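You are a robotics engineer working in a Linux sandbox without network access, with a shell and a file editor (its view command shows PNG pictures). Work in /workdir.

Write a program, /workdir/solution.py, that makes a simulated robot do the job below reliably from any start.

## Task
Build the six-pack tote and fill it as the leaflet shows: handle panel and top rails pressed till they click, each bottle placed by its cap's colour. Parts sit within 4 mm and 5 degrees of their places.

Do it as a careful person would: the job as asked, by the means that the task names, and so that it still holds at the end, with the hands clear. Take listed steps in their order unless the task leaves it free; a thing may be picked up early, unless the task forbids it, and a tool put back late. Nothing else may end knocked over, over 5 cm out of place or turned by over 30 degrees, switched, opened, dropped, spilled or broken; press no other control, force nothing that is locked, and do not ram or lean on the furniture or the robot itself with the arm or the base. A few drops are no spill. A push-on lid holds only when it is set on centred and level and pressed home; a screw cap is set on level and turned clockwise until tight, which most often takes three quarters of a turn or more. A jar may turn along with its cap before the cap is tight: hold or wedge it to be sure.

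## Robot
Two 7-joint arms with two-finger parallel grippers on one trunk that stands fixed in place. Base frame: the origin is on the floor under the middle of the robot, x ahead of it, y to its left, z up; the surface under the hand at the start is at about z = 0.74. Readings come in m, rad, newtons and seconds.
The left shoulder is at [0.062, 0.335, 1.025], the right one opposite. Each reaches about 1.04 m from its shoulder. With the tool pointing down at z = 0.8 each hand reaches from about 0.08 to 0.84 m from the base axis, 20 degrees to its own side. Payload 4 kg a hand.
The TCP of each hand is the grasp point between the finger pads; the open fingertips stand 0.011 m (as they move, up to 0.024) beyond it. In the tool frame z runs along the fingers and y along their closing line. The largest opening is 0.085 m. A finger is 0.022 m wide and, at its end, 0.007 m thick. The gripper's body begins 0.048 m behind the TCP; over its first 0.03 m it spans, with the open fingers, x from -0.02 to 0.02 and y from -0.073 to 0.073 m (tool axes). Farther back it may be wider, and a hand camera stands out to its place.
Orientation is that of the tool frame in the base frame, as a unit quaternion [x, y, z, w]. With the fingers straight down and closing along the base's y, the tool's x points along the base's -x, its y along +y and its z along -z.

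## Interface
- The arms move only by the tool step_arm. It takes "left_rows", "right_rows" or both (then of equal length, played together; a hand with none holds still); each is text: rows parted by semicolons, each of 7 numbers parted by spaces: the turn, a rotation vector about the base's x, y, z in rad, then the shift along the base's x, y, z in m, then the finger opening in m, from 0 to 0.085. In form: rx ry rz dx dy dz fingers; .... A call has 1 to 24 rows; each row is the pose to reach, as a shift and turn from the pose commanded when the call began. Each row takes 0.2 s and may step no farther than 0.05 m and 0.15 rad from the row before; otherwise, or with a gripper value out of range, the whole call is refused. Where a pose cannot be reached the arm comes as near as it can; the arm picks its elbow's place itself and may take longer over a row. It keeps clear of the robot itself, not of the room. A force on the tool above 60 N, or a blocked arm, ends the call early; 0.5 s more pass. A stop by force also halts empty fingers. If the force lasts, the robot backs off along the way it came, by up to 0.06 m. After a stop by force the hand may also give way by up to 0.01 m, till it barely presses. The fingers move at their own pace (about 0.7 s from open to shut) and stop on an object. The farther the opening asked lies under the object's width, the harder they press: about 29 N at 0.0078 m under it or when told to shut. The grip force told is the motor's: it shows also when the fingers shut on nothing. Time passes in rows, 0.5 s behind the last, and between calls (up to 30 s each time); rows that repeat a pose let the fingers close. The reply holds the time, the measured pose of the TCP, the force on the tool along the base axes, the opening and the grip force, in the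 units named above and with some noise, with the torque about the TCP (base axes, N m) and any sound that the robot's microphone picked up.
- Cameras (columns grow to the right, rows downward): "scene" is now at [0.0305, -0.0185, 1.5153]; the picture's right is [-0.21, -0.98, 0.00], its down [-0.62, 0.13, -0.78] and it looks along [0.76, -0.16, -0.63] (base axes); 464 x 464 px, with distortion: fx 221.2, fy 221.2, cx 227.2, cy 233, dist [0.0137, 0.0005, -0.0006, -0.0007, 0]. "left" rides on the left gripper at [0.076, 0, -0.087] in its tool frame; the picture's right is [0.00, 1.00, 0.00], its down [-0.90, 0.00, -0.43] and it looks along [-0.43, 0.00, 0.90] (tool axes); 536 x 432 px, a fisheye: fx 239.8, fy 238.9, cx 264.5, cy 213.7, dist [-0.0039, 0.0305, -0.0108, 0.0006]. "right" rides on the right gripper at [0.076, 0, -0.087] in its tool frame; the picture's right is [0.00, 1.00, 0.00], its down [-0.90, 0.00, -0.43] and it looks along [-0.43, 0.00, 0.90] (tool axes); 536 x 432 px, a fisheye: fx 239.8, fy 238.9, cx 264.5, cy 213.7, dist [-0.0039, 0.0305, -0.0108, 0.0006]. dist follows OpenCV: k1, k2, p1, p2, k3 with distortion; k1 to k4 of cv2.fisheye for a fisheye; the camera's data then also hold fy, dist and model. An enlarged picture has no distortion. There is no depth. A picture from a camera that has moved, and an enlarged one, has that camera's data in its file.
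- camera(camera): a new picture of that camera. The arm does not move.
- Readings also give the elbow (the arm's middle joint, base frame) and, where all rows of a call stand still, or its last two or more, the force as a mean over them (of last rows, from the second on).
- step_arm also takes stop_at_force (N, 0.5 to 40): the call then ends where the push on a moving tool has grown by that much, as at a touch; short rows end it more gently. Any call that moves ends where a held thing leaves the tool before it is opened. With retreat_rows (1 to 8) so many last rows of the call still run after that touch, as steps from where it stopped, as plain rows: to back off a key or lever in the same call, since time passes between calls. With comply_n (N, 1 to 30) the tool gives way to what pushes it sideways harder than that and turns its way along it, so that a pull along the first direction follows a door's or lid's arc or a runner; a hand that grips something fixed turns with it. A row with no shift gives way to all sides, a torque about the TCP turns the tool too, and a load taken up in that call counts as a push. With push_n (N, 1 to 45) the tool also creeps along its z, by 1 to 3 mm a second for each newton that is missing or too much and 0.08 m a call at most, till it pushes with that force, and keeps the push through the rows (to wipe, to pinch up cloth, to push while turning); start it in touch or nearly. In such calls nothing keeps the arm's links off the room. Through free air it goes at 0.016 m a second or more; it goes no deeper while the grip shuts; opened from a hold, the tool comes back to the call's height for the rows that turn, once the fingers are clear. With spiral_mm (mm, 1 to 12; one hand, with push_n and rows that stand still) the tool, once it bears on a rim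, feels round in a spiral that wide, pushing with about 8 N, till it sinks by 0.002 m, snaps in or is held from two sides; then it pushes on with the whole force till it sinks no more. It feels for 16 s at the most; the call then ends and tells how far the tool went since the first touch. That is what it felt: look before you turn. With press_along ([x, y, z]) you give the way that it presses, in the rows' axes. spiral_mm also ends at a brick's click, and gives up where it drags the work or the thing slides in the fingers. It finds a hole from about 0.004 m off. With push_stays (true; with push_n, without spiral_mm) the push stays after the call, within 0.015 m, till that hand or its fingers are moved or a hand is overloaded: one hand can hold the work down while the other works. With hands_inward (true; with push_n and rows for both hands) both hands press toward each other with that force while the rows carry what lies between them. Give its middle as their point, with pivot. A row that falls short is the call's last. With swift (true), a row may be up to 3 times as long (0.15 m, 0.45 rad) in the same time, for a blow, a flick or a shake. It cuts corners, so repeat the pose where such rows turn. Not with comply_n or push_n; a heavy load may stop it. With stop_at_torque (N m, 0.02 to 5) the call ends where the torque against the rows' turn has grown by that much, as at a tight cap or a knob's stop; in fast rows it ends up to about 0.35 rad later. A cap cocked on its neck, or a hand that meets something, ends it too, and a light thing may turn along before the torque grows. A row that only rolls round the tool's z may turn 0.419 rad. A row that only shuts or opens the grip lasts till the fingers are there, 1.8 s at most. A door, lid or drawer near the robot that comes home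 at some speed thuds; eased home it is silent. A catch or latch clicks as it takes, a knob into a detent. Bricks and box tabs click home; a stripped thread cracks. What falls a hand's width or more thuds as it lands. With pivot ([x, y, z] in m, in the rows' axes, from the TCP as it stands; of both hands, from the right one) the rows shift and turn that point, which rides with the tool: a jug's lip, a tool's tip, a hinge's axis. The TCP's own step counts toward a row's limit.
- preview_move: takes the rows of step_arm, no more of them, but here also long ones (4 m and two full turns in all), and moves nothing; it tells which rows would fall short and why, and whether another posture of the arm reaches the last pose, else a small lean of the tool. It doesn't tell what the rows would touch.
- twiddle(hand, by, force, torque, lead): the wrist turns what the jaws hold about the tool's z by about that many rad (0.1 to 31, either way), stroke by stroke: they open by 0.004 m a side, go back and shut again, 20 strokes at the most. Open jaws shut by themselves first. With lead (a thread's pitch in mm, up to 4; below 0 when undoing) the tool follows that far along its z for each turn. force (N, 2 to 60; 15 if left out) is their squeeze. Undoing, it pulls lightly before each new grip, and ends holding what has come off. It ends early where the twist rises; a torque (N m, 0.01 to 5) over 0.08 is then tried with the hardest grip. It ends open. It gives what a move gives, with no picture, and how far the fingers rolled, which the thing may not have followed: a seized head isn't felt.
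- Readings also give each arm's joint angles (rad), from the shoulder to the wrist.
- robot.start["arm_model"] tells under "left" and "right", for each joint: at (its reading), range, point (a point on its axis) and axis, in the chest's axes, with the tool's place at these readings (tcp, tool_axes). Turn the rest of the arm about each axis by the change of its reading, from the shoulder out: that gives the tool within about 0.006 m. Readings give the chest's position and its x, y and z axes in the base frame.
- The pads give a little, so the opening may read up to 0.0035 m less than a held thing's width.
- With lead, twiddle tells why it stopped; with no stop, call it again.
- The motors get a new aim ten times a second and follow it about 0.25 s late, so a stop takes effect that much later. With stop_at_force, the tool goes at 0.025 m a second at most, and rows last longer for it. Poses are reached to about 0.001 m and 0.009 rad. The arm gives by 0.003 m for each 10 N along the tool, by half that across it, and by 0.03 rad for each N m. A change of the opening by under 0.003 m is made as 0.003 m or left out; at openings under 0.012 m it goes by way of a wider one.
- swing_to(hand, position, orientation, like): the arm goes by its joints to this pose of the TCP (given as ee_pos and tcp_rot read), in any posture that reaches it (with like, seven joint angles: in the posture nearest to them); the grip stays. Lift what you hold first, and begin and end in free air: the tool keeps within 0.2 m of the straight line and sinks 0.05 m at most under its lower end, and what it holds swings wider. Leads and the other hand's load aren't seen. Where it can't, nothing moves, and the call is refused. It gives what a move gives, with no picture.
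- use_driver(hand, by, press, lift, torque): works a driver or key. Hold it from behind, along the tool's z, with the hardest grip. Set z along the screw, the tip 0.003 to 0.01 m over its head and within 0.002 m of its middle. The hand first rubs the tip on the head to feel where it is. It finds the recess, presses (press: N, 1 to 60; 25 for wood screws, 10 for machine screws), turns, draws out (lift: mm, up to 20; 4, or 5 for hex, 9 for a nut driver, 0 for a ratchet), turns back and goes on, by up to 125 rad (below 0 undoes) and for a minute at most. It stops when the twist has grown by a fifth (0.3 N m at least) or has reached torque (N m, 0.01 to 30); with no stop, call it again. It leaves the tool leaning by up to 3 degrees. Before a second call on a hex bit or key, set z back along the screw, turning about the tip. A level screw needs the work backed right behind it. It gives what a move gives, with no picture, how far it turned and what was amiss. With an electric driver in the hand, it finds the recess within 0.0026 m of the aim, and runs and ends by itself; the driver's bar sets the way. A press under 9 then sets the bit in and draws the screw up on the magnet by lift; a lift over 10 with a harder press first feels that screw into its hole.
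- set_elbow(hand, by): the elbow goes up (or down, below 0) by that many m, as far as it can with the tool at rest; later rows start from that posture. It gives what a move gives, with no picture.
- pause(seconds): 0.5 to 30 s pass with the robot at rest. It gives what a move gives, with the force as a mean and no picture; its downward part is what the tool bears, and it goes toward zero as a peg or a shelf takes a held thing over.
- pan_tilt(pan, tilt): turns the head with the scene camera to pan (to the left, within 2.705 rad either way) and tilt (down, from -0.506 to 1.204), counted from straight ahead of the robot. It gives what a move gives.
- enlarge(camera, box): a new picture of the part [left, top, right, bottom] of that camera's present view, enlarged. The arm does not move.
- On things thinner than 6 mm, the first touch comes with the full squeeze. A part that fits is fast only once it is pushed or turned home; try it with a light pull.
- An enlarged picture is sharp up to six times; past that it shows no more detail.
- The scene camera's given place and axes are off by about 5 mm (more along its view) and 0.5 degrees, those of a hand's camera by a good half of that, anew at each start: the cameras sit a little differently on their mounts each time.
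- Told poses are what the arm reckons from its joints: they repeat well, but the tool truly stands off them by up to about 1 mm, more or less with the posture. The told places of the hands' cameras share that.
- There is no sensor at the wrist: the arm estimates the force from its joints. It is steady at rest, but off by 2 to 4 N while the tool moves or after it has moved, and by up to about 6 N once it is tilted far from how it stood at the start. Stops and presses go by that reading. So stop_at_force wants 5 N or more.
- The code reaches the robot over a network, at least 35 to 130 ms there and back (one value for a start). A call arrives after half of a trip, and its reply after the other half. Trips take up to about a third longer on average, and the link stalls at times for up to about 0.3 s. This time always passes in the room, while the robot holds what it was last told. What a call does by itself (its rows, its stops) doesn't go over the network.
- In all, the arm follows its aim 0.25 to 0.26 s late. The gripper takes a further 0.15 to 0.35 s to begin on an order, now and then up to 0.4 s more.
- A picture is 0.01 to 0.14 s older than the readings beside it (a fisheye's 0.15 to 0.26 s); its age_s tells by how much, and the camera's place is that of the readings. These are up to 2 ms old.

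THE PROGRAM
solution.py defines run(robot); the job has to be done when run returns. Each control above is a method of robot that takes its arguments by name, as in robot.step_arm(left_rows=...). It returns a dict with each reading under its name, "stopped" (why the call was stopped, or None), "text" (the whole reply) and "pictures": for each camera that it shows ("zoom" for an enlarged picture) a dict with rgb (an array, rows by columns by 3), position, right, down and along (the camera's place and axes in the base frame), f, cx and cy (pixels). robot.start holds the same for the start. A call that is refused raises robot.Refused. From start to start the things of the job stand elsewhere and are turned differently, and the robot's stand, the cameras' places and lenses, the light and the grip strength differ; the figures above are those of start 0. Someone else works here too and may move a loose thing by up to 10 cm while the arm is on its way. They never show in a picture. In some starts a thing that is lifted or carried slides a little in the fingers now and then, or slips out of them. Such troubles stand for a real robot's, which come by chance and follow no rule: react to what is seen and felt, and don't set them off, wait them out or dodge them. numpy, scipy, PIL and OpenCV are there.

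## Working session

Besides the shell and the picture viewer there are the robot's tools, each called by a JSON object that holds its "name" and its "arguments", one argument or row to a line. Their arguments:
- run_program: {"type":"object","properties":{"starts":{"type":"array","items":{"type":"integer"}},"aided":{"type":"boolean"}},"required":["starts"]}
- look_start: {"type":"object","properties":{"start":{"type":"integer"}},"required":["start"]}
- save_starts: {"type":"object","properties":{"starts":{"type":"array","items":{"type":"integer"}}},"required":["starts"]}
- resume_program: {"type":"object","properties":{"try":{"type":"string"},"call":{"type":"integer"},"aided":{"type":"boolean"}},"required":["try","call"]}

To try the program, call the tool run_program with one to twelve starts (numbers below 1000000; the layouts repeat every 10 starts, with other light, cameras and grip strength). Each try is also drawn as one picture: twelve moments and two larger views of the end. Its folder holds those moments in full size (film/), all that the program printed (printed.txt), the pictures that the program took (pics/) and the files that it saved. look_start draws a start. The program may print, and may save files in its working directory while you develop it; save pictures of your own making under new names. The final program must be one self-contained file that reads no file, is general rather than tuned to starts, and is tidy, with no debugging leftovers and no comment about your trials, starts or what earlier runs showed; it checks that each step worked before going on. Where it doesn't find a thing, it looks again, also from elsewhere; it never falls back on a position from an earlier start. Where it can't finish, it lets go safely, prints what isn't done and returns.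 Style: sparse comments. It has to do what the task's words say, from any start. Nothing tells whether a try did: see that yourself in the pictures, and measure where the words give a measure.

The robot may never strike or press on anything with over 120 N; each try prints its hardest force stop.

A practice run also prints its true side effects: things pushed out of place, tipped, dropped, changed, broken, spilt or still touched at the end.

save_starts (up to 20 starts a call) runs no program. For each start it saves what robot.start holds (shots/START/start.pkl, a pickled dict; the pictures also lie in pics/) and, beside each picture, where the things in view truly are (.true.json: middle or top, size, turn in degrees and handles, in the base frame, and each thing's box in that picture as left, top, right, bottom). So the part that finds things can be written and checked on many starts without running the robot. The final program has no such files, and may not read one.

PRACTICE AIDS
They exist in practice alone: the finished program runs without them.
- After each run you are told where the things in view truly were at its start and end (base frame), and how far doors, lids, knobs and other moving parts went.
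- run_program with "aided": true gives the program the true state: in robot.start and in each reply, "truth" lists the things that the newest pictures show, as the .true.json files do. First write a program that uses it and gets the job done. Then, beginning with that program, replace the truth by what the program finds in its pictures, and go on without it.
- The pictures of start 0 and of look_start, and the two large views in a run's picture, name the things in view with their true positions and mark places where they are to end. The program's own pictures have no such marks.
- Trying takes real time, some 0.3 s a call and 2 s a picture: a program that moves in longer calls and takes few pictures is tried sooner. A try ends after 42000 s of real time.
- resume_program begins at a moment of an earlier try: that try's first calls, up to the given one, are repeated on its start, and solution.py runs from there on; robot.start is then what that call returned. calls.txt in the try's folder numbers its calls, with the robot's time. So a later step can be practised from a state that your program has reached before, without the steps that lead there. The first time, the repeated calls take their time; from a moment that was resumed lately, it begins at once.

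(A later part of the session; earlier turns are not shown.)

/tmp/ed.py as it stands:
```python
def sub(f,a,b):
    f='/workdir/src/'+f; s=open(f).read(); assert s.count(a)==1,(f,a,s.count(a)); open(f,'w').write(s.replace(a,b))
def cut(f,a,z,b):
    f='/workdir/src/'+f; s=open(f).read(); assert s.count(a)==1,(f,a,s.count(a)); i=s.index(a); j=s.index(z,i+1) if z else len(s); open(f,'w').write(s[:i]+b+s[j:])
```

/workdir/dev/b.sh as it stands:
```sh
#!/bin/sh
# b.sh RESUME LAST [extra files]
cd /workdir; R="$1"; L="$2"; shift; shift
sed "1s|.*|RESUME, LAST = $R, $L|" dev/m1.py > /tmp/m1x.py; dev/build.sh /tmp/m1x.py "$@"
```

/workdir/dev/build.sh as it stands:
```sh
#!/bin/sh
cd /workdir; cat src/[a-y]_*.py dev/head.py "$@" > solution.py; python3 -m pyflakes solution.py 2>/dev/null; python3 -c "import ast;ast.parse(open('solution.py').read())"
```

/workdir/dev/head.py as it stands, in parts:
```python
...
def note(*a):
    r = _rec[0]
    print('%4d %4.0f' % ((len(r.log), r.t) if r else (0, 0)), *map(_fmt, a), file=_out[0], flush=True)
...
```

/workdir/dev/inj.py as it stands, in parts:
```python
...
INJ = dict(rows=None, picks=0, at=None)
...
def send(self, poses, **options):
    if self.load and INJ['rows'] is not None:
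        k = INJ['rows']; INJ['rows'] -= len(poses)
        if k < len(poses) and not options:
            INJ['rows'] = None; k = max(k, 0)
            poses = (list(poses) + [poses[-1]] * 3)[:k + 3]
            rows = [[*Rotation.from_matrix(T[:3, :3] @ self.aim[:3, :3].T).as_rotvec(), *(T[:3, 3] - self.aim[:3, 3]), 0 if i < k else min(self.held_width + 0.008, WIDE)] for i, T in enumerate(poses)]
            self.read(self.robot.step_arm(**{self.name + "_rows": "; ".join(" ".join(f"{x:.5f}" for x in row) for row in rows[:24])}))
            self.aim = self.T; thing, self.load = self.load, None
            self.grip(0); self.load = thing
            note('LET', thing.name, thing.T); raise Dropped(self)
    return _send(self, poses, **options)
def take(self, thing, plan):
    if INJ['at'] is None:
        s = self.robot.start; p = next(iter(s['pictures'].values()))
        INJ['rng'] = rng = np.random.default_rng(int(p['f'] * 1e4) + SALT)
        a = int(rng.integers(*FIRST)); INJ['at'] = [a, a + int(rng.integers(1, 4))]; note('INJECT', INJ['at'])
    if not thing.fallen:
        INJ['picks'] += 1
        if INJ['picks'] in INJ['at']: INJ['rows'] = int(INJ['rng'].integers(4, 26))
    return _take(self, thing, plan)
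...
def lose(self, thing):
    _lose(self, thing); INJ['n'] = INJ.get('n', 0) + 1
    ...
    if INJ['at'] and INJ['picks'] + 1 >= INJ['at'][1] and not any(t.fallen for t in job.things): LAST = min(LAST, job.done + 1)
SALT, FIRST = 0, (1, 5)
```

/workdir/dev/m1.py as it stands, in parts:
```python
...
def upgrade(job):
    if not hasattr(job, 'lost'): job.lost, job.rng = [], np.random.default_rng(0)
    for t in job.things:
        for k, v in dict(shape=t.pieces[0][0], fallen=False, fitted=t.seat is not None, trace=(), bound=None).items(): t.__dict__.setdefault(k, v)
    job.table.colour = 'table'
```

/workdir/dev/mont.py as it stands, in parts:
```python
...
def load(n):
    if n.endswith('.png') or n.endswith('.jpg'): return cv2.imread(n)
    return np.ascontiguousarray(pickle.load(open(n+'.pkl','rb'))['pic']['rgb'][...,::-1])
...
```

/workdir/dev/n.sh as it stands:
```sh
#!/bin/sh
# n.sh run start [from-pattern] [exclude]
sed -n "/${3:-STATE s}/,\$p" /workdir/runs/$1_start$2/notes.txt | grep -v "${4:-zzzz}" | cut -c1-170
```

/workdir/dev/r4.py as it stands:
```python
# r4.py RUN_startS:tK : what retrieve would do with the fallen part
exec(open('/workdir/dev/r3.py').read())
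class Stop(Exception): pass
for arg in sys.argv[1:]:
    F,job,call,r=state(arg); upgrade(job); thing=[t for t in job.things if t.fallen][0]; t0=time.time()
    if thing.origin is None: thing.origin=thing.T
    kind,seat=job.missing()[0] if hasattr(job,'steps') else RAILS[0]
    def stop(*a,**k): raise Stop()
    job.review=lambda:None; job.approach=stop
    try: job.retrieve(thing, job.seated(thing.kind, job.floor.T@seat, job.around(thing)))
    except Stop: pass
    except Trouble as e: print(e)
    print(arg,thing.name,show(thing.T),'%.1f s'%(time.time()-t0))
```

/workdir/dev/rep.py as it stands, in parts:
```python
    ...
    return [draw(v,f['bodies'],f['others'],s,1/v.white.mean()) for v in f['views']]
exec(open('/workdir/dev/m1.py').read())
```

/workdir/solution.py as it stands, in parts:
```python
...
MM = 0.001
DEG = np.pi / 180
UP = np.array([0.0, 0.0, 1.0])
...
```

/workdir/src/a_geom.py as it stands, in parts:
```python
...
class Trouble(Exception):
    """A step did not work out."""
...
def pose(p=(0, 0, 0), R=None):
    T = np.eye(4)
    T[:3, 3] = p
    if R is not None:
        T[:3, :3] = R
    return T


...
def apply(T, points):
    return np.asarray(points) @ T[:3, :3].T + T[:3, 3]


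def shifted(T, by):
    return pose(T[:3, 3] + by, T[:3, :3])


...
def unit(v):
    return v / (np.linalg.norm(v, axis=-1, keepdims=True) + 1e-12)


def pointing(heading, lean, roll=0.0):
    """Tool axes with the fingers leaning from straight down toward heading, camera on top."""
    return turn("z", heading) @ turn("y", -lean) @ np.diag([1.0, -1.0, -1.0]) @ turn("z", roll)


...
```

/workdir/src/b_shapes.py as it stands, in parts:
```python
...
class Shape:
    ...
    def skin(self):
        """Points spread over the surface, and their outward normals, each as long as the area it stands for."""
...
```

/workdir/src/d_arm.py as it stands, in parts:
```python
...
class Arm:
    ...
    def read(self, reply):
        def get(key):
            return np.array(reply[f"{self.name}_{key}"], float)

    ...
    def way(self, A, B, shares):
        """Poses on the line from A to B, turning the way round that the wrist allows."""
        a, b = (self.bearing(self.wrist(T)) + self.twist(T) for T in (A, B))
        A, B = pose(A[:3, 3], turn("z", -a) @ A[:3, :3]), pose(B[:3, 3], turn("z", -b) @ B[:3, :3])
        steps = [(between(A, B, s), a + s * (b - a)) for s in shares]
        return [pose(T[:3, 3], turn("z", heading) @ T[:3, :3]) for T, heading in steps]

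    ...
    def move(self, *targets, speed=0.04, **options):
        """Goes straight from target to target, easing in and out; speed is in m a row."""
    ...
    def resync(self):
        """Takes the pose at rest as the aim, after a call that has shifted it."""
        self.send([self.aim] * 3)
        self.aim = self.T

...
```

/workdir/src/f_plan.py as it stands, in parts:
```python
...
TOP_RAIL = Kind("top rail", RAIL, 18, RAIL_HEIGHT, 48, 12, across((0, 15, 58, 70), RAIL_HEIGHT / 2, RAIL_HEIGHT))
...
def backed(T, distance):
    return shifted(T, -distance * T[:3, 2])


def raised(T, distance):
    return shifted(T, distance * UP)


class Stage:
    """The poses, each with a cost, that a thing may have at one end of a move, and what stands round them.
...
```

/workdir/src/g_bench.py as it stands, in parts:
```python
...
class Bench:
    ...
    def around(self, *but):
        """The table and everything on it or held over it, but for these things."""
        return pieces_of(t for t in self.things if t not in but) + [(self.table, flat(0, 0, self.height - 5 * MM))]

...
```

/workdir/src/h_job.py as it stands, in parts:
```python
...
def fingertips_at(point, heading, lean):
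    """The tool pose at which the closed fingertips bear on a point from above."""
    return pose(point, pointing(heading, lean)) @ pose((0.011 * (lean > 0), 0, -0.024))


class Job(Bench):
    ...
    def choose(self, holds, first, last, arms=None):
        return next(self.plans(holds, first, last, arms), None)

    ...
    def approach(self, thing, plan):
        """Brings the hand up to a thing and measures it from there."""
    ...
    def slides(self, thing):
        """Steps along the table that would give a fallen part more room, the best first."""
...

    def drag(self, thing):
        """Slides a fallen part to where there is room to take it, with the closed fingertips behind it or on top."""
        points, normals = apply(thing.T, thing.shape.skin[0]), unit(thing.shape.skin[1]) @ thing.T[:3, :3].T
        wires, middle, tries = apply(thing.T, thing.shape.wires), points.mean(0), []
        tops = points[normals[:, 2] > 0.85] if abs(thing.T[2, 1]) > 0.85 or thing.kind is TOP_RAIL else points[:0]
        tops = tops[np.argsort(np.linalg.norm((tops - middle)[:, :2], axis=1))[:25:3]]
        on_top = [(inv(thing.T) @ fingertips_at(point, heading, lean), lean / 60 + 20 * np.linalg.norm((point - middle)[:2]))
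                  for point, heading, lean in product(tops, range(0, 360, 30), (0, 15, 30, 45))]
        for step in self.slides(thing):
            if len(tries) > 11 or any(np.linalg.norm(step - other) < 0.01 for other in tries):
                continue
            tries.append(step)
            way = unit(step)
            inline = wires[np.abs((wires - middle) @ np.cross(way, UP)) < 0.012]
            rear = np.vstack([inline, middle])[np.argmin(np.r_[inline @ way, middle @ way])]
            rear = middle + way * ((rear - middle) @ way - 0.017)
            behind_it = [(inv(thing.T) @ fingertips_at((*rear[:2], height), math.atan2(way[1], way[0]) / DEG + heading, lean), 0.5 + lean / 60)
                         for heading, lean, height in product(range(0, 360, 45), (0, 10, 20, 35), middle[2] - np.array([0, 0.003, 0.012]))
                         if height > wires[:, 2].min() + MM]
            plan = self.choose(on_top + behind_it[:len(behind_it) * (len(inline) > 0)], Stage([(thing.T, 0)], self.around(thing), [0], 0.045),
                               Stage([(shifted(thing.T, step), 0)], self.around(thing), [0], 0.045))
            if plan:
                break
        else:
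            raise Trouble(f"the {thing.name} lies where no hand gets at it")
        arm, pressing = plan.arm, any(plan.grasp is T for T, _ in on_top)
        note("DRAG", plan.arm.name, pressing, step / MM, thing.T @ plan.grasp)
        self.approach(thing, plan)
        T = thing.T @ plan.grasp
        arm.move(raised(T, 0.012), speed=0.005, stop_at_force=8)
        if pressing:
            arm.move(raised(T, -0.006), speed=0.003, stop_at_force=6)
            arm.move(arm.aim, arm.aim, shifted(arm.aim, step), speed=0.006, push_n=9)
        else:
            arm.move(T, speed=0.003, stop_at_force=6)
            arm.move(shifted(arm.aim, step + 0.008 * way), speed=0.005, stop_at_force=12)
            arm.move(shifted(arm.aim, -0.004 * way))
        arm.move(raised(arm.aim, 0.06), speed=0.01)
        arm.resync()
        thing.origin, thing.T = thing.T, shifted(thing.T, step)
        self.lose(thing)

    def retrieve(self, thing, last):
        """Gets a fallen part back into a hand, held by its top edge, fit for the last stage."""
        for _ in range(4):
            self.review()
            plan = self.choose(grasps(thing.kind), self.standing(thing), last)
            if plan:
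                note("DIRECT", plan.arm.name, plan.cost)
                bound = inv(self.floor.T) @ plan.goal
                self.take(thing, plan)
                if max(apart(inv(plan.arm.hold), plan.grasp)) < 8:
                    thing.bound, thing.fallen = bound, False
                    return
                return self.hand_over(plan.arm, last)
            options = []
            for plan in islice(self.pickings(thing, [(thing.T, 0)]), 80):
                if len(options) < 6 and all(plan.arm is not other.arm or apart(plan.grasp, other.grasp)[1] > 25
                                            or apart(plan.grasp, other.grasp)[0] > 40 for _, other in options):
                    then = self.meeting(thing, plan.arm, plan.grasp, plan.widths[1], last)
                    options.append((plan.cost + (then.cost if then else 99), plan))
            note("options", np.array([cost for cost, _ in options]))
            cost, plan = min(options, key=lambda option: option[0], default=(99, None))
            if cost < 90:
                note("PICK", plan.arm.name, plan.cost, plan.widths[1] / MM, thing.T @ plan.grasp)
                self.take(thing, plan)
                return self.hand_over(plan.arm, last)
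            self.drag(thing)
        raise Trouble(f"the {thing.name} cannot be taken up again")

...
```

View /tmp/m.png

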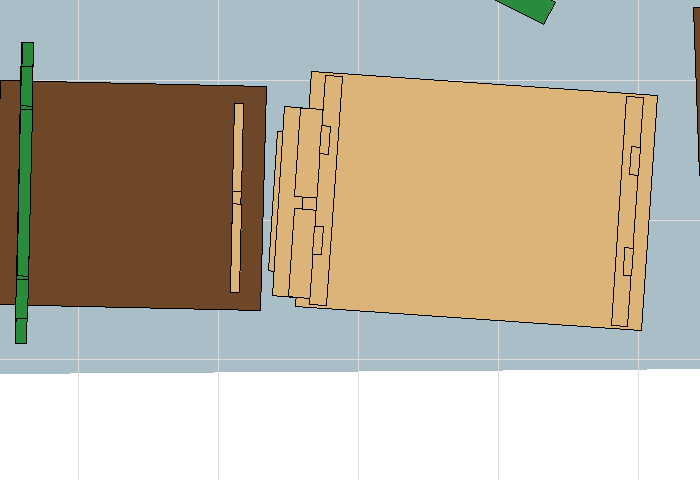

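```bash
cd /workdir; cat > /tmp/e1.py <<'EOF'
exec(open('/tmp/ed.py').read())
cut('h_job.py','''    def drag(self, thing):''','''    def retrieve(self, thing, last):''','''    def drag(self, thing):
        """Slides a fallen part to where there is room to take it, with the closed fingertips on top of it or behind it."""
        points, normals = apply(thing.T, thing.shape.skin[0]), unit(thing.shape.skin[1]) @ thing.T[:3, :3].T
        wires, middle, back, tried = apply(thing.T, thing.shape.wires), points.mean(0), inv(thing.T), []
        tops = points[(normals[:, 2] > 0.85) & (np.ptp(wires[:, 2]) < 0.045)]
        tops = tops[np.argsort(np.linalg.norm((tops - middle)[:, :2], axis=1))[:25:3]]
        on_top = [(back @ fingertips_at(point, heading, lean), lean / 60 + 20 * np.linalg.norm((point - middle)[:2]))
                  for point, heading, lean in product(tops, range(0, 360, 30), (0, 15, 30, 45))]

        def from_behind(way):
            across = np.cross(way, UP)
            length = -((wires - middle) @ way)[np.abs((wires - middle) @ across) < 0.012].min(initial=0)
            for heading, lean, aside, depth in product(range(0, 360, 45), (0, 8, 16, 28, 40), (0, -0.007, 0.007), (0, 0.015)):
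                tip = middle - (length + 0.02) * way + aside * across
                tip[2] = max(middle[2] - depth, wires[:, 2].min() + 2 * MM) + 0.011 * math.sin(lean * DEG)
                yield back @ backed(pose(tip, pointing(math.atan2(way[1], way[0]) / DEG + heading, lean)), 0.024), lean / 60 + 30 * abs(aside)

        for step in self.slides(thing):
            if len(tried) < 12 and all(np.linalg.norm(step - other) > 0.01 for other in tried):
                tried.append(step)
                there = Stage([(shifted(thing.T, step + 0.01 * unit(step)), 0)], self.around(thing), [0], 0.045)
                pressing = self.choose(on_top, Stage([(thing.T, 0)], self.around(thing), [0], 0.045), there)
                plan = pressing or self.choose(from_behind(unit(step)), Stage([(thing.T, 0)], self.around(), [0], 0.045), there)
                if plan:
                    break
        else:
            raise Trouble(f"the {thing.name} lies where no hand gets at it")
        note("DRAG", plan.arm.name, bool(pressing), step / MM, thing.T @ plan.grasp)
        self.approach(thing, plan)
        arm, T = plan.arm, thing.T @ plan.grasp
        arm.move(raised(T, 0.012), speed=0.005, stop_at_force=8)
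        arm.move(raised(T, -0.006 if pressing else 0), speed=0.003, stop_at_force=6)
        if pressing:
            arm.move(arm.aim, arm.aim, shifted(arm.aim, step), speed=0.006, push_n=9)
        else:
            arm.move(shifted(arm.aim, step + 0.01 * unit(step)), speed=0.005, stop_at_force=12)
            arm.move(shifted(arm.aim, -0.005 * unit(step)))
        arm.move(raised(arm.aim, 0.06), speed=0.01)
        arm.resync()
        thing.origin, thing.T = thing.T, shifted(thing.T, step)
        self.lose(thing)

''')
EOF
python3 /tmp/e1.py; python3 dev/r4.py 022_start54:t2 022_start56:t1
python3 - <<'EOF'
s=open('/workdir/dev/m1.py').read()
s=s.replace("    job.table.colour = 'table'","    for t in job.things + job.lost:\n        if t.__dict__.get('origin') is None: t.origin = t.trace[1][0][1] if t.trace else t.T\n    job.table.colour = 'table'")
open('/workdir/dev/m1.py','w').write(s)
s=open('/workdir/dev/inj.py').read()
s=s.replace("""    if not thing.fallen:
        INJ['picks'] += 1
        if INJ['picks'] in INJ['at']: INJ['rows'] = int(INJ['rng'].integers(4, 26))""","""    INJ['rows'] = None
    if not thing.fallen and (RAILS_TOO or thing.kind is not TOP_RAIL):
        INJ['picks'] += 1
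        if INJ['picks'] in INJ['at']: INJ['rows'] = int(INJ['rng'].integers(*ROWS))""")
s=s.replace("INJ['at'] = [a, a + int(rng.integers(1, 4))]","INJ['at'] = [a, a + int(rng.integers(1, 3))]")
s=s.replace("SALT, FIRST = 0, (1, 5)","""_persist = Job.persist
def persist(self, step):
    seen = []
    def once():
        if len(seen) > 2 and len(set(seen[-3:])) == 1: raise RuntimeError('gave up: ' + seen[-1])
        try: return step()
        except Trouble as e: seen.append(str(e)); raise
    return _persist(self, once)
Job.persist = persist
SALT, FIRST, ROWS, RAILS_TOO = 0, (1, 6), (12, 34), False""")
open('/workdir/dev/inj.py','w').write(s)
EOF
python3 - <<'EOF'
import pickle
d=pickle.load(open('/workdir/runs/019_start31/log.pkl','rb'))['log']
took=[int(l.split()[0]) for l in open('/workdir/runs/019_start31/notes.txt') if ' took ' in l]
for c in took[:9]:
    print([len((kw.get('left_rows') or kw.get('right_rows')).split(';')) if n=='step_arm' else n[:3] for n,kw,r in d[c:c+7]])
EOF
```

```text
 275    0 options []
 275    0 DRAG left False [-44.91   2.89   0.  ] [700.7 -54.5 804.3|-180.00 -16.00 -93.69]
022_start54:t2 divider [613.6 -45.6 750.0] rpy [-19.24   0.18 176.25] 5.2 s
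 167    0 options []
 167    0 DRAG right True [-18.12 -88.16   0.  ] [807.4 -63.5 780.1|-180.00 -30.00 60.00]
022_start56:t1 top rail [813.6 -62.8 743.0] rpy [-25.39  -0.3   73.53] 5.3 s
[5, 9, 10, 2, 6, 'cam', 2]
[5, 6, 10, 2, 6, 'cam', 2]
[5, 2, 10, 2, 6, 'cam', 19]
[5, 4, 20, 20, 4, 20, 'enl']
[5, 5, 15, 5, 18, 'set', 'enl']
[5, 5, 9, 5, 12, 12, 'enl']
[5, 5, 8, 5, 15, 'set', 'enl']
[5, 5, 20, 2, 22, 'enl', 'cam']
[5, 7, 16, 4, 17, 'set', 'enl']
```

```bash
cd /workdir; sed -i 's/(12, 34), False/(10, 28), False/' dev/inj.py; dev/b.sh None 99 dev/inj.py
```

```text
(no output)
```

{"name": "run_program", "arguments": {
  "starts": [60,61,62,63,64,65,67,69]
}}

```text
start 60: the program ran to its end; ended at 462 s after 286 calls; force stops 0; side effects: none; picture: runs/023_start60/film.png
truly, at the start (base frame, m): tote floor middle [0.705, -0.185, 0.748], turned -93.0 degrees; end panel middle [0.626, 0.095, 0.806], turned -79.0 degrees; cross divider middle [0.641, 0.02, 0.787], turned 11.0 degrees; end panel middle [0.618, 0.132, 0.806], turned -79.0 degrees; cross divider middle [0.633, 0.057, 0.787], turned 11.0 degrees; plain slat middle [0.75, -0.377, 0.762], turned 5.0 degrees; plain slat middle [0.753, -0.411, 0.762], turned 5.0 degrees; name slat middle [0.756, -0.445, 0.762], turned 5.0 degrees; name slat middle [0.759, -0.479, 0.762], turned 5.0 degrees; plain slat middle [0.762, -0.513, 0.762], turned 5.0 degrees; plain slat middle [0.765, -0.547, 0.762], turned 5.0 degrees; yellow-capped bottle middle [0.605, 0.323, 0.853], turned -170.0 degrees; red-capped bottle middle [0.695, 0.334, 0.853], turned -82.0 degrees; blue-capped bottle middle [0.883, 0.147, 0.853], turned 87.0 degrees; yellow-capped bottle middle [0.715, -0.686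, 0.853], turned -84.0 degrees; red-capped bottle middle [0.828, -0.679, 0.853], turned 117.0 degrees
truly, at the end (base frame, m): tote floor middle [0.609, -0.174, 0.748], turned -92.0 degrees; end panel middle [0.613, -0.066, 0.804], turned 88.0 degrees; cross divider middle [0.608, -0.209, 0.785], turned -2.0 degrees; end panel middle [0.604, -0.282, 0.804], turned -92.0 degrees; cross divider middle [0.633, 0.057, 0.787], turned 11.0 degrees; plain slat middle [0.75, -0.377, 0.762], turned 5.0 degrees; plain slat middle [0.753, -0.411, 0.762], turned 5.0 degrees; name slat middle [0.756, -0.445, 0.762], turned 5.0 degrees; name slat middle [0.759, -0.479, 0.762], turned 5.0 degrees; plain slat middle [0.762, -0.513, 0.762], turned 5.0 degrees; plain slat middle [0.765, -0.547, 0.762], turned 5.0 degrees; yellow-capped bottle middle [0.605, 0.323, 0.853], turned -170.0 degrees; red-capped bottle middle [0.695, 0.334, 0.853], turned -82.0 degrees; blue-capped bottle middle [0.883, 0.147, 0.853], turned 87.0 degrees; yellow-capped bottle middle [0.715, -0.686, 0.853], turned -84.0 degrees; red-capped bottle middle [0.828, -0.679, 0.853], turned 117.0 degrees

start 61: the program ran to its end; ended at 1252 s after 593 calls; force stops 0; side effects: tote slat on the floor; picture: runs/023_start61/film.png
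truly, at the start (base frame, m): tote floor middle [0.719, -0.164, 0.748], turned -85.0 degrees; end panel middle [0.69, 0.112, 0.806], turned -78.0 degrees; cross divider middle [0.705, 0.038, 0.787], turned 12.0 degrees; end panel middle [0.682, 0.149, 0.806], turned -78.0 degrees; cross divider middle [0.697, 0.075, 0.787], turned 12.0 degrees; plain slat middle [0.622, -0.354, 0.762], turned 20.0 degrees; plain slat middle [0.634, -0.386, 0.762], turned 20.0 degrees; name slat middle [0.646, -0.418, 0.762], turned 20.0 degrees; name slat middle [0.657, -0.45, 0.762], turned 20.0 degrees; plain slat middle [0.669, -0.482, 0.762], turned 20.0 degrees; plain slat middle [0.681, -0.514, 0.762], turned 20.0 degrees; yellow-capped bottle middle [0.569, 0.32, 0.853], turned -101.0 degrees; red-capped bottle middle [0.689, 0.312, 0.853], turned -66.0 degrees; blue-capped bottle middle [0.895, 0.358, 0.853], turned 170.0 degrees; yellow-capped bottle middle [0.664, -0.604, 0.853], turned 84.0 degrees; red-capped bottle middle [0.862, -0.667, 0.853], turned 110.0 degrees
truly, at the end (base frame, m): tote floor middle [0.622, -0.15, 0.748], turned -85.0 degrees; end panel middle [0.613, -0.042, 0.804], turned 95.0 degrees; cross divider middle [0.619, -0.115, 0.785], turned 5.0 degrees; end panel middle [0.631, -0.257, 0.804], turned -85.0 degrees; cross divider middle [0.625, -0.185, 0.785], turned 5.0 degrees; plain slat middle [0.693, -0.144, 0.772], turned 95.0 degrees; plain slat middle [0.392, -0.215, 0.003], turned -130.0 degrees; name slat middle [0.646, -0.418, 0.762], turned 20.0 degrees; name slat middle [0.657, -0.45, 0.762], turned 20.0 degrees; plain slat middle [0.669, -0.482, 0.762], turned 20.0 degrees; plain slat middle [0.681, -0.514, 0.762], turned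 20.0 degrees; yellow-capped bottle middle [0.569, 0.32, 0.853], turned -101.0 degrees; red-capped bottle middle [0.689, 0.312, 0.853], turned -66.0 degrees; blue-capped bottle middle [0.895, 0.358, 0.853], turned 170.0 degrees; yellow-capped bottle middle [0.664, -0.604, 0.853], turned 84.0 degrees; red-capped bottle middle [0.862, -0.667, 0.853], turned 110.0 degrees
RuntimeError('gave up: the plain slat is not to be seen')

start 62: the program ran to its end; ended at 82 s after 50 calls; force stops 0; side effects: none; picture: runs/023_start62/film.png
truly, at the start (base frame, m): tote floor middle [0.709, -0.131, 0.748], turned -96.0 degrees; end panel middle [0.661, 0.136, 0.806], turned -91.0 degrees; cross divider middle [0.659, 0.06, 0.787], turned -1.0 degrees; end panel middle [0.662, 0.174, 0.806], turned -91.0 degrees; cross divider middle [0.66, 0.098, 0.787], turned -1.0 degrees; plain slat middle [0.664, -0.353, 0.762], turned 27.0 degrees; plain slat middle [0.679, -0.383, 0.762], turned 27.0 degrees; name slat middle [0.695, -0.414, 0.762], turned 27.0 degrees; name slat middle [0.71, -0.444, 0.762], turned 27.0 degrees; plain slat middle [0.725, -0.474, 0.762], turned 27.0 degrees; plain slat middle [0.741, -0.505, 0.762], turned 27.0 degrees; yellow-capped bottle middle [0.6, 0.298, 0.853], turned -28.0 degrees; red-capped bottle middle [0.761, 0.382, 0.853], turned -63.0 degrees; blue-capped bottle middle [0.921, 0.286, 0.853], turned -67.0 degrees; yellow-capped bottle middle [0.74, -0.607, 0.853], turned 91.0 degrees; red-capped bottle middle [0.942, -0.589, 0.853], turned 135.0 degrees
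truly, at the end (base frame, m): tote floor middle [0.709, -0.131, 0.748], turned -96.0 degrees; end panel middle [0.661, 0.136, 0.806], turned -91.0 degrees; cross divider middle [0.659, 0.06, 0.787], turned -1.0 degrees; end panel middle [0.662, 0.174, 0.806], turned -91.0 degrees; cross divider middle [0.66, 0.098, 0.787], turned -1.0 degrees; plain slat middle [0.664, -0.353, 0.762], turned 27.0 degrees; plain slat middle [0.679, -0.383, 0.762], turned 27.0 degrees; name slat middle [0.695, -0.414, 0.762], turned 27.0 degrees; name slat middle [0.71, -0.444, 0.762], turned 27.0 degrees; plain slat middle [0.725, -0.474, 0.762], turned 27.0 degrees; plain slat middle [0.741, -0.505, 0.762], turned 27.0 degrees; yellow-capped bottle middle [0.6, 0.298, 0.853], turned -28.0 degrees; red-capped bottle middle [0.761, 0.382, 0.853], turned -63.0 degrees; blue-capped bottle middle [0.921, 0.286, 0.853], turned -67.0 degrees; yellow-capped bottle middle [0.74, -0.607, 0.853], turned 91.0 degrees; red-capped bottle middle [0.942, -0.589, 0.853], turned 135.0 degrees
RuntimeError('gave up: a top rail does not come within reach')

start 63: the program ran to its end; ended at 1211 s after 760 calls; force stops 0; side effects: tote cross is still touched; picture: runs/023_start63/film.png
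truly, at the start (base frame, m): tote floor middle [0.72, -0.15, 0.748], turned -90.0 degrees; end panel middle [0.656, 0.133, 0.806], turned -102.0 degrees; cross divider middle [0.641, 0.058, 0.787], turned -12.0 degrees; end panel middle [0.663, 0.17, 0.806], turned -102.0 degrees; cross divider middle [0.648, 0.095, 0.787], turned -12.0 degrees; plain slat middle [0.737, -0.332, 0.762], turned 17.0 degrees; plain slat middle [0.747, -0.364, 0.762], turned 17.0 degrees; name slat middle [0.757, -0.397, 0.762], turned 17.0 degrees; name slat middle [0.767, -0.429, 0.762], turned 17.0 degrees; plain slat middle [0.777, -0.462, 0.762], turned 17.0 degrees; plain slat middle [0.788, -0.494, 0.762], turned 17.0 degrees; yellow-capped bottle middle [0.615, 0.392, 0.853], turned -91.0 degrees; red-capped bottle middle [0.695, 0.298, 0.853], turned -102.0 degrees; blue-capped bottle middle [0.863, 0.396, 0.853], turned 6.0 degrees; yellow-capped bottle middle [0.664, -0.592, 0.853], turned 15.0 degrees; red-capped bottle middle [0.862, -0.641, 0.853], turned -166.0 degrees
truly, at the end (base frame, m): tote floor middle [0.625, -0.174, 0.748], turned -93.0 degrees; end panel middle [0.631, -0.066, 0.804], turned 87.0 degrees; cross divider middle [0.625, -0.138, 0.816], turned -3.0 degrees; end panel middle [0.618, -0.282, 0.804], turned -93.0 degrees; cross divider middle [0.654, -0.167, 0.759], turned -3.0 degrees; plain slat middle [0.737, -0.332, 0.762], turned 17.0 degrees; plain slat middle [0.747, -0.364, 0.762], turned 17.0 degrees; name slat middle [0.757, -0.397, 0.762], turned 17.0 degrees; name slat middle [0.767, -0.429, 0.762], turned 17.0 degrees; plain slat middle [0.777, -0.462, 0.762], turned 17.0 degrees; plain slat middle [0.788, -0.494, 0.762], turned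 17.0 degrees; yellow-capped bottle middle [0.615, 0.392, 0.853], turned -91.0 degrees; red-capped bottle middle [0.695, 0.298, 0.853], turned -102.0 degrees; blue-capped bottle middle [0.863, 0.396, 0.853], turned 6.0 degrees; yellow-capped bottle middle [0.664, -0.592, 0.853], turned 15.0 degrees; red-capped bottle middle [0.862, -0.641, 0.853], turned -166.0 degrees
RuntimeError('gave up: the divider does not go in')

start 64: the program ran to its end; ended at 555 s after 338 calls; force stops 0; side effects: none; picture: runs/023_start64/film.png
truly, at the start (base frame, m): tote floor middle [0.74, -0.194, 0.748], turned -94.0 degrees; end panel middle [0.619, 0.063, 0.806], turned -92.0 degrees; cross divider middle [0.617, -0.013, 0.787], turned -2.0 degrees; end panel middle [0.62, 0.101, 0.806], turned -92.0 degrees; cross divider middle [0.618, 0.025, 0.787], turned -2.0 degrees; plain slat middle [0.692, -0.356, 0.762], turned 2.0 degrees; plain slat middle [0.693, -0.39, 0.762], turned 2.0 degrees; name slat middle [0.694, -0.424, 0.762], turned 2.0 degrees; name slat middle [0.695, -0.458, 0.762], turned 2.0 degrees; plain slat middle [0.696, -0.492, 0.762], turned 2.0 degrees; plain slat middle [0.697, -0.526, 0.762], turned 2.0 degrees; yellow-capped bottle middle [0.595, 0.276, 0.853], turned -117.0 degrees; red-capped bottle middle [0.689, 0.307, 0.853], turned -100.0 degrees; blue-capped bottle middle [0.804, 0.237, 0.853], turned 63.0 degrees; yellow-capped bottle middle [0.621, -0.591, 0.853], turned -89.0 degrees; red-capped bottle middle [0.904, -0.666, 0.853], turned 40.0 degrees
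truly, at the end (base frame, m): tote floor middle [0.614, -0.184, 0.748], turned -94.0 degrees; end panel middle [0.623, -0.076, 0.804], turned 86.0 degrees; cross divider middle [0.617, -0.149, 0.785], turned -4.0 degrees; end panel middle [0.606, -0.292, 0.804], turned -94.0 degrees; cross divider middle [0.612, -0.219, 0.785], turned -4.0 degrees; plain slat middle [0.692, -0.356, 0.762], turned 2.0 degrees; plain slat middle [0.693, -0.39, 0.762], turned 2.0 degrees; name slat middle [0.694, -0.424, 0.762], turned 2.0 degrees; name slat middle [0.695, -0.458, 0.762], turned 2.0 degrees; plain slat middle [0.696, -0.492, 0.762], turned 2.0 degrees; plain slat middle [0.697, -0.526, 0.762], turned 2.0 degrees; yellow-capped bottle middle [0.595, 0.276, 0.853], turned -117.0 degrees; red-capped bottle middle [0.689, 0.307, 0.853], turned -100.0 degrees; blue-capped bottle middle [0.804, 0.237, 0.853], turned 63.0 degrees; yellow-capped bottle middle [0.621, -0.591, 0.853], turned -89.0 degrees; red-capped bottle middle [0.904, -0.666, 0.853], turned 40.0 degrees

start 65: the program ran to its end; ended at 957 s after 479 calls; force stops 0; side effects: tote cross is still touched; picture: runs/023_start65/film.png
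truly, at the start (base frame, m): tote floor middle [0.712, -0.169, 0.748], turned -91.0 degrees; end panel middle [0.714, 0.12, 0.806], turned -87.0 degrees; cross divider middle [0.718, 0.045, 0.787], turned 3.0 degrees; end panel middle [0.711, 0.158, 0.806], turned -87.0 degrees; cross divider middle [0.716, 0.083, 0.787], turned 3.0 degrees; plain slat middle [0.668, -0.367, 0.762], turned 16.0 degrees; plain slat middle [0.677, -0.399, 0.762], turned 16.0 degrees; name slat middle [0.686, -0.432, 0.762], turned 16.0 degrees; name slat middle [0.695, -0.465, 0.762], turned 16.0 degrees; plain slat middle [0.704, -0.498, 0.762], turned 16.0 degrees; plain slat middle [0.714, -0.53, 0.762], turned 16.0 degrees; yellow-capped bottle middle [0.568, 0.308, 0.853], turned 148.0 degrees; red-capped bottle middle [0.752, 0.312, 0.853], turned 154.0 degrees; blue-capped bottle middle [0.902, 0.304, 0.853], turned -15.0 degrees; yellow-capped bottle middle [0.707, -0.638, 0.853], turned -70.0 degrees; red-capped bottle middle [0.89, -0.6, 0.853], turned -133.0 degrees
truly, at the end (base frame, m): tote floor middle [0.618, -0.145, 0.748], turned -91.0 degrees; end panel middle [0.618, -0.037, 0.804], turned 89.0 degrees; cross divider middle [0.647, -0.136, 0.839], turned 0.0 degrees; end panel middle [0.617, -0.253, 0.804], turned -91.0 degrees; cross divider middle [0.618, -0.18, 0.785], turned 0.0 degrees; plain slat middle [0.668, -0.367, 0.762], turned 16.0 degrees; plain slat middle [0.677, -0.399, 0.762], turned 16.0 degrees; name slat middle [0.686, -0.432, 0.762], turned 16.0 degrees; name slat middle [0.695, -0.465, 0.762], turned 16.0 degrees; plain slat middle [0.704, -0.498, 0.762], turned 16.0 degrees; plain slat middle [0.714, -0.53, 0.762], turned 16.0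 degrees; yellow-capped bottle middle [0.568, 0.308, 0.853], turned 148.0 degrees; red-capped bottle middle [0.752, 0.312, 0.853], turned 154.0 degrees; blue-capped bottle middle [0.902, 0.304, 0.853], turned -15.0 degrees; yellow-capped bottle middle [0.707, -0.638, 0.853], turned -70.0 degrees; red-capped bottle middle [0.89, -0.6, 0.853], turned -133.0 degrees
RuntimeError('gave up: the right arm has no free way')

start 67: the program ran to its end; ended at 991 s after 445 calls; force stops 0; side effects: none; picture: runs/023_start67/film.png
truly, at the start (base frame, m): tote floor middle [0.747, -0.148, 0.748], turned -95.0 degrees; end panel middle [0.674, 0.111, 0.806], turned -75.0 degrees; cross divider middle [0.693, 0.037, 0.787], turned 15.0 degrees; end panel middle [0.664, 0.148, 0.806], turned -75.0 degrees; cross divider middle [0.683, 0.074, 0.787], turned 15.0 degrees; plain slat middle [0.794, -0.349, 0.762], turned -21.0 degrees; plain slat middle [0.782, -0.381, 0.762], turned -21.0 degrees; name slat middle [0.77, -0.413, 0.762], turned -21.0 degrees; name slat middle [0.758, -0.445, 0.762], turned -21.0 degrees; plain slat middle [0.746, -0.477, 0.762], turned -21.0 degrees; plain slat middle [0.733, -0.508, 0.762], turned -21.0 degrees; yellow-capped bottle middle [0.614, 0.316, 0.853], turned 98.0 degrees; red-capped bottle middle [0.7, 0.289, 0.853], turned -102.0 degrees; blue-capped bottle middle [0.909, 0.249, 0.853], turned -120.0 degrees; yellow-capped bottle middle [0.708, -0.612, 0.853], turned -80.0 degrees; red-capped bottle middle [0.938, -0.55, 0.853], turned -44.0 degrees
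truly, at the end (base frame, m): tote floor middle [0.614, -0.138, 0.748], turned -95.0 degrees; end panel middle [0.623, -0.03, 0.804], turned 85.0 degrees; cross divider middle [0.61, 0.113, 0.787], turned -8.0 degrees; end panel middle [0.605, -0.246, 0.804], turned -95.0 degrees; cross divider middle [0.612, 0.127, 0.797], turned -8.0 degrees; plain slat middle [0.794, -0.349, 0.762], turned -21.0 degrees; plain slat middle [0.782, -0.381, 0.762], turned -21.0 degrees; name slat middle [0.77, -0.413, 0.762], turned -21.0 degrees; name slat middle [0.758, -0.445, 0.762], turned -21.0 degrees; plain slat middle [0.746, -0.477, 0.762], turned -21.0 degrees; plain slat middle [0.733, -0.508, 0.762], turned -21.0 degrees; yellow-capped bottle middle [0.615, 0.347, 0.853], turned 98.0 degrees; red-capped bottle middle [0.706, 0.343, 0.853], turned -100.0 degrees; blue-capped bottle middle [0.909, 0.249, 0.853], turned -120.0 degrees; yellow-capped bottle middle [0.708, -0.612, 0.853], turned -80.0 degrees; red-capped bottle middle [0.938, -0.55, 0.853], turned -44.0 degrees
RuntimeError('gave up: the divider is not to be seen')

start 69: the program ran to its end; ended at 266 s after 145 calls; force stops 0; side effects: tote end is still touched; picture: runs/023_start69/film.png
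truly, at the start (base frame, m): tote floor middle [0.696, -0.142, 0.748], turned 89.0 degrees; end panel middle [0.675, 0.141, 0.806], turned -93.0 degrees; cross divider middle [0.671, 0.065, 0.787], turned -3.0 degrees; end panel middle [0.677, 0.179, 0.806], turned -93.0 degrees; cross divider middle [0.673, 0.103, 0.787], turned -3.0 degrees; plain slat middle [0.676, -0.329, 0.762], turned 4.0 degrees; plain slat middle [0.679, -0.362, 0.762], turned 4.0 degrees; name slat middle [0.681, -0.396, 0.762], turned 4.0 degrees; name slat middle [0.684, -0.43, 0.762], turned 4.0 degrees; plain slat middle [0.686, -0.464, 0.762], turned 4.0 degrees; plain slat middle [0.689, -0.498, 0.762], turned 4.0 degrees; yellow-capped bottle middle [0.591, 0.328, 0.853], turned -100.0 degrees; red-capped bottle middle [0.717, 0.331, 0.853], turned -103.0 degrees; blue-capped bottle middle [0.909, 0.335, 0.853], turned -165.0 degrees; yellow-capped bottle middle [0.697, -0.641, 0.853], turned 49.0 degrees; red-capped bottle middle [0.9, -0.706, 0.853], turned 59.0 degrees
truly, at the end (base frame, m): tote floor middle [0.626, -0.14, 0.748], turned 89.0 degrees; end panel middle [0.693, 0.117, 0.839], turned -93.0 degrees; cross divider middle [0.671, 0.065, 0.787], turned -3.0 degrees; end panel middle [0.677, 0.179, 0.806], turned -93.0 degrees; cross divider middle [0.674, 0.103, 0.787], turned -3.0 degrees; plain slat middle [0.676, -0.329, 0.762], turned 4.0 degrees; plain slat middle [0.679, -0.362, 0.762], turned 4.0 degrees; name slat middle [0.681, -0.396, 0.762], turned 4.0 degrees; name slat middle [0.684, -0.43, 0.762], turned 4.0 degrees; plain slat middle [0.686, -0.464, 0.762], turned 4.0 degrees; plain slat middle [0.689, -0.498, 0.762], turned 4.0 degrees; yellow-capped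 bottle middle [0.591, 0.328, 0.853], turned -100.0 degrees; red-capped bottle middle [0.717, 0.331, 0.853], turned -103.0 degrees; blue-capped bottle middle [0.909, 0.335, 0.853], turned -165.0 degrees; yellow-capped bottle middle [0.697, -0.641, 0.853], turned 49.0 degrees; red-capped bottle middle [0.9, -0.706, 0.853], turned 59.0 degrees
RuntimeError('gave up: the right arm has no free way')
```

```bash
cd /workdir; X="sight\|took\|thread\|down\|seat\|watch\|CHECK\|approach\|work place\|pushed\|still\|match\|slipped out\|  File\|^    \|STATE\|Traceb\|located"; for s in 60 62 64 69 65 ; do echo == $s; dev/n.sh 023 $s "LET\|DROP\|AGAIN" "$X" | cut -c1-135 | head -20; done
```

```text
== 60
 110  192 LET end panel [624.8 68.2 883.7|0.27 0.08 39.13]
 126  223 TRACKED end panel [612.1 88.8 769.0|26.27 2.76 11.87] [80.27]
 130  223 DIRECT right 0.54
 140  246 gauge [ 1.73 -0.92 -1.44  0.27  0.09  0.05]
 174  297 PLAN end panel left 1.28 [537.1 116.1 853.7|179.92 -40.02 11.24] [520.5 -278.0 851.4|179.95 -40.02 -2.51]
 216  356 PLAN divider right -0.78 [629.4 18.9 818.0|179.96 -0.07 11.21] [597.0 -208.8 815.7|179.91 -0.02 -2.43]
 230  378 TEXT heard: thud
 231  379 LET divider [620.9 -109.3 834.4|-0.29 0.17 3.19]
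 245  407 TRACKED divider [622.5 -108.8 765.5|-0.11 -0.40 3.29] [35.06]
 249  407 DIRECT right 0.05
 259  430 gauge [-1.09 -0.76  1.54  0.49  0.01  0.11]
 285  462 DONE
== 62
  50   80 AGAIN a top rail does not come within reach
  50   80 AGAIN a top rail does not come within reach
  50   80 AGAIN a top rail does not come within reach
RuntimeError: gave up: a top rail does not come within reach

== 64
 217  356 LET divider [614.5 -118.8 834.9|-0.22 -0.15 -3.27]
 231  386 TRACKED divider [609.9 -118.5 763.8|0.20 -0.44 -3.86] [23.67]
 233  386 DIRECT right 0.61
 243  411 gauge [-1.01  0.75  1.01 -0.15  0.06 -0.66]
 271  447 PLAN divider right -0.53 [626.4 -12.9 817.7|179.99 -0.16 -1.69] [627.2 -150.0 815.8|179.92 0.01 -4.45]
 284  469 LET divider [616.8 -148.9 799.7|0.12 0.16 -4.26]
 298  497 TRACKED divider [620.5 -149.3 751.6|0.23 -0.22 -4.44] [16.18]
 300  497 DIRECT right -0.88
 310  518 gauge [-0.45  0.6   0.67  0.12 -0.38 -0.85]
 337  555 DONE
== 69
 119  211 LET end panel [662.1 93.2 859.4|0.56 -0.06 -51.93]
 133  240 TRACKED end panel [693.7 142.7 770.0|32.09 -0.32 -2.90] [101.8]
 135  240 DIRECT right 1.05
 145  265 gauge [ 0.47  0.04  0.17  0.49 -0.28 -0.25]
 145  265 AGAIN the right arm has no free way
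 145  265 AGAIN the right arm has no free way
 145  265 AGAIN the right arm has no free way
RuntimeError: gave up: the right arm has no free way

== 65
 279  447 LET divider [640.3 -74.3 894.4|-0.03 0.29 0.44]
 303  521 TRACKED divider [637.7 -93.3 756.5|-90.20 0.20 -179.05] [105.92]
 307  521 options []
 307  521 DRAG right True [-0.84 44.99  0.  ] [638.2 -127.7 783.4|180.00 0.00 90.00]
 315  555 STOP in row 7 (right hand): the force on the tool changed by as much as 
 329  587 TRACKED divider [651.4 -64.2 756.3|90.20 -0.18 -13.79] [103.22]
 331  587 options []
 331  587 DRAG right True [-61.08 -43.52   0.  ] [648.1 -77.8 783.3|180.00 0.00 90.00]
 337  614 STOP in row 7 (right hand): the force on the tool changed by as much as 
 361  688 TRACKED divider [652.1 -82.1 756.2|90.07 -0.22 -20.41] [99.47]
 363  688 options []
 363  688 DRAG right True [  9.11 -44.07   0.  ] [647.2 -95.2 783.2|180.00 0.00 90.00]
 370  720 STOP in row 7 (right hand): the force on the tool changed by as much as 
 386  753 TRACKED divider [653.0 -93.9 757.1|90.26 -0.09 -14.57] [92.]
 388  753 options []
 388  753 DRAG right True [-16.62 -24.98   0.  ] [659.5 -110.0 784.1|180.00 0.00 90.00]
 395  778 STOP in row 6 (right hand): the force on the tool changed by as much as 
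 398  783 AGAIN the divider cannot be taken up again
 411  810 TRACKED divider [653.1 -94.4 756.3|90.51 -0.23 -13.96] [96.77]
 415  810 options []
```

```bash
cd /workdir; X="sight\|took\|thread\|down\|seat\|watch\|CHECK\|approach\|work place\|pushed\|still\|match\|slipped out\|  File\|^    \|STATE\|Traceb\|located"; dev/n.sh 023 65 "^ 415" "$X" | cut -c1-135 | head -14; for s in 61 63 67 ; do echo == $s; dev/n.sh 023 $s "LET\|DROP\|AGAIN" "$X" | cut -c1-135 | head -26; done
```

```text
 415  810 options []
 415  810 DRAG right True [-18.49 -23.63   0.  ] [659.8 -110.5 783.2|180.00 0.00 90.00]
 422  836 STOP in row 7 (right hand): the force on the tool changed by as much as 
 438  869 TRACKED divider [644.3 -99.7 757.1|90.40 -0.12 -7.84] [101.09]
 440  869 options []
 440  869 DRAG right True [ 17.34 -24.48   0.  ] [652.7 -115.0 784.0|180.00 0.00 60.00]
 447  892 STOP in row 7 (right hand): the force on the tool changed by as much as 
 463  922 TRACKED divider [648.1 -107.1 757.9|90.33 -0.03 -0.61] [63.54]
 465  922 options [1.43]
 465  922 PICK right 1.51 70.00 [713.7 -142.9 772.5|-179.67 -0.03 -0.61]
 476  950 gauge [-0.27  0.42  0.42  0.16  0.52 -0.05]
 476  950 MEET right -0.27 [721.6 5.9 983.4|7.05 55.45 -175.96] [654.4 -9.4 949.2|97.31 54.90 -175.32] [665.6 9.4 1009.6|171.36 -62.39 
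 477  952 AGAIN the right arm has no free way
 477  952 MEET right 0.01 [671.9 44.4 1036.4|34.28 54.14 124.10] [639.1 106.1 1004.2|124.11 53.48 124.22] [680.9 93.9 1074.6|116.07 -68
== 61
 218  356 DROP divider [653.0 -84.6 894.1|-0.11 0.21 7.08] 0.00
 232  386 TRACKED divider [681.2 -149.3 758.3|90.31 -0.10 179.62] [162.43]
 234  386 options [0.11]
 234  386 PICK right 0.37 70.00 [741.1 -114.6 774.4|179.68 -9.90 -0.33]
 246  413 gauge [ 2.29  1.44  0.64  0.18 -2.26  0.99]
 246  413 MEET right -0.31 [608.4 -118.6 898.7|49.99 -26.42 163.14] [680.7 -121.9 903.9|-141.67 16.75 -22.29] [639.3 -78.1 934.6|136.43
 253  423 gauge [-0.98 -0.64  0.47 -0.52  0.54 -0.38]
 257  428 gauge [-0.03 -0.14 -0.04 -0.72 -0.13 -0.02]
 265  441 gauge [-0.34 -0.69  0.29 -0.78  0.24 -0.11]
 296  488 PLAN divider right -0.71 [694.7 33.7 820.1|-179.98 -13.89 11.27] [610.2 -116.7 817.6|-179.87 -13.95 4.28]
 336  548 PLAN handle panel left -0.53 [674.2 185.8 962.8|-179.94 -39.91 11.42] [621.5 -150.8 959.9|179.94 -39.94 -85.65]
 347  568 LET handle panel [649.9 34.8 896.5|-0.22 -0.10 -31.74]
 361  597 TRACKED handle panel [658.1 27.8 775.3|0.24 19.64 -32.12] [448.92]
 363  597 DIRECT left -0.67
 374  621 gauge [-0.24  0.56  0.47  0.14 -0.04  0.13]
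 375  623 STOP in row 5 (left hand): the held thing left the tool; the commanded p
 375  623 DROP handle panel [648.8 27.3 901.1|0.37 19.54 -31.98] 0.00
 389  652 TRACKED handle panel [714.0 -2.1 754.3|20.24 6.70 -26.44] [293.23]
 391  652 DIRECT left -0.68
 402  677 gauge [ 0.12 -0.78 -0.7  -0.04  0.18 -0.09]
 447  751 STOP in row 9 (right hand): the force on the tool changed by as much as 
 449  753 TEXT heard: snap
 449  753 pressed [ 0.13 -1.26  0.3 ] [-2.4 -0.7 11. ] 1
 454  760 PLAN plain slat right 1.20 [621.7 -355.3 782.2|179.97 0.07 19.93] [692.4 -144.4 793.6|179.94 -0.05 94.36]
 503  840 PLAN plain slat right 1.19 [633.9 -385.8 782.3|179.95 0.01 20.22] [551.4 -155.3 793.6|-179.99 -0.05 94.38]
 514  860 TEXT heard: thud
== 63
  94  151 AGAIN the fingers did not close on the top rail
  95  156 TEXT hardest press of base, trunk or arm so far: 35 N / stops so far: 1
  96  161 TEXT hardest press of base, trunk or arm so far: 35 N / stops so far: 1
  97  162 TEXT hardest press of base, trunk or arm so far: 35 N / stops so far: 1
  97  162 missed right (np.float64(4.474274870836464), np.float64(0.1476063865995815)) [889.3 -88.8 803.9|-179.99 -35.00 22.36] [ 0.34 
  98  163 TEXT hardest press of base, trunk or arm so far: 35 N / stops so far: 1
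  98  163 AGAIN the right arm did not arrive: None
  99  167 TEXT hardest press of base, trunk or arm so far: 35 N / stops so far: 1
 100  168 TEXT hardest press of base, trunk or arm so far: 35 N / stops so far: 1
 103  169 STOP in row 2 (left hand): the arm was blocked (hand on the other arm); 
 103  169 TEXT the left forearm leant on something, up to 17 N / hardest press of base, trunk or arm so far: 35 N / stops so far: 2
 104  170 STOP in row 5 (right hand): the force on the tool changed by as much as 
 104  170 TEXT the left forearm leant on something, up to 12 N / hardest press of base, trunk or arm so far: 35 N / stops so far: 2
 105  172 TEXT hardest press of base, trunk or arm so far: 35 N / stops so far: 2
 106  175 STOP in row 8 (left hand): the arm was blocked; the commanded pose is no
 106  175 TEXT hardest press of base, trunk or arm so far: 35 N / stops so far: 3
 107  177 TEXT hardest press of base, trunk or arm so far: 35 N / stops so far: 3
 108  179 TEXT hardest press of base, trunk or arm so far: 35 N / stops so far: 3
 109  182 TEXT hardest press of base, trunk or arm so far: 35 N / stops so far: 3
 110  184 TEXT hardest press of base, trunk or arm so far: 35 N / stops so far: 3
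 111  187 TEXT hardest press of base, trunk or arm so far: 35 N / stops so far: 3
 112  192 TEXT hardest press of base, trunk or arm so far: 35 N / stops so far: 3
 113  196 TEXT hardest press of base, trunk or arm so far: 35 N / stops so far: 3
 113  196 missed right (np.float64(5.297169055259623), np.float64(1.1923496448243522)) [400.0 -600.0 1150.0|180.00 -20.00 -35.00] [ 0.1
 114  198 TEXT hardest press of base, trunk or arm so far: 35 N / stops so far: 3
 115  199 TEXT hardest press of base, trunk or arm so far: 35 N / stops so far: 3
== 67
 255  401 LET divider [663.7 5.1 896.0|-0.04 -0.04 9.33]
 269  432 TRACKED divider [687.2 54.0 769.4|15.82 0.06 14.45] [18.28]
 273  432 options []
 273  432 DRAG right False [-52.5   53.56   0.  ] [713.4 12.0 824.2|180.00 -16.00 44.43]
 295  492 TRACKED divider [646.7 104.7 768.2|15.41 -0.30 2.92] [13.71]
 300  492 MOVED panel rack True 0.11 [673.8 111.1 740.3|0.01 -0.04 14.54] [644.0 164.0 739.9|0.04 -0.06 3.02]
 300  492 options []
 300  492 DRAG left False [-3.14 59.92  0.  ] [648.7 63.3 821.0|180.00 0.00 3.00]
 325  555 TRACKED divider [644.7 161.5 768.0|15.88 -0.33 -1.50] [20.3]
 330  555 MOVED panel rack False 0.18 [644.0 164.0 739.9|0.04 -0.06 3.02] [644.0 164.0 739.9|0.04 -0.06 3.02]
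 333  555 MOVED yellow-capped bottle True 0.42 [613.8 317.0 740.1|-0.02 -0.05 0.13] [613.7 345.8 740.1|-0.01 -0.07 0.13]
 335  555 MOVED red-capped bottle False 0.17 [699.9 289.6 740.0|0.00 -0.04 0.13] [699.9 289.6 740.0|0.00 -0.04 0.13]
 335  555 DIRECT left -0.68
 344  584 no grip None 15.60
 346  587 AGAIN the fingers did not close on the divider
 355  595 MOVED panel rack True 0.16 [644.0 164.0 739.9|0.04 -0.06 3.02] [647.1 221.0 740.0|0.07 -0.09 -2.25]
 358  595 MOVED red-capped bottle True 0.18 [699.9 289.6 740.0|0.00 -0.04 0.13] [706.1 343.9 740.0|0.01 -0.05 0.13]
 360  595 options []
 360  595 DRAG left False [ -2.8  -89.96   0.  ] [644.3 186.7 807.5|180.00 0.00 -1.78]
 397  738 AGAIN the divider is not to be seen
 421  864 AGAIN the divider is not to be seen
 445  991 AGAIN the divider is not to be seen
RuntimeError: gave up: the divider is not to be seen
```

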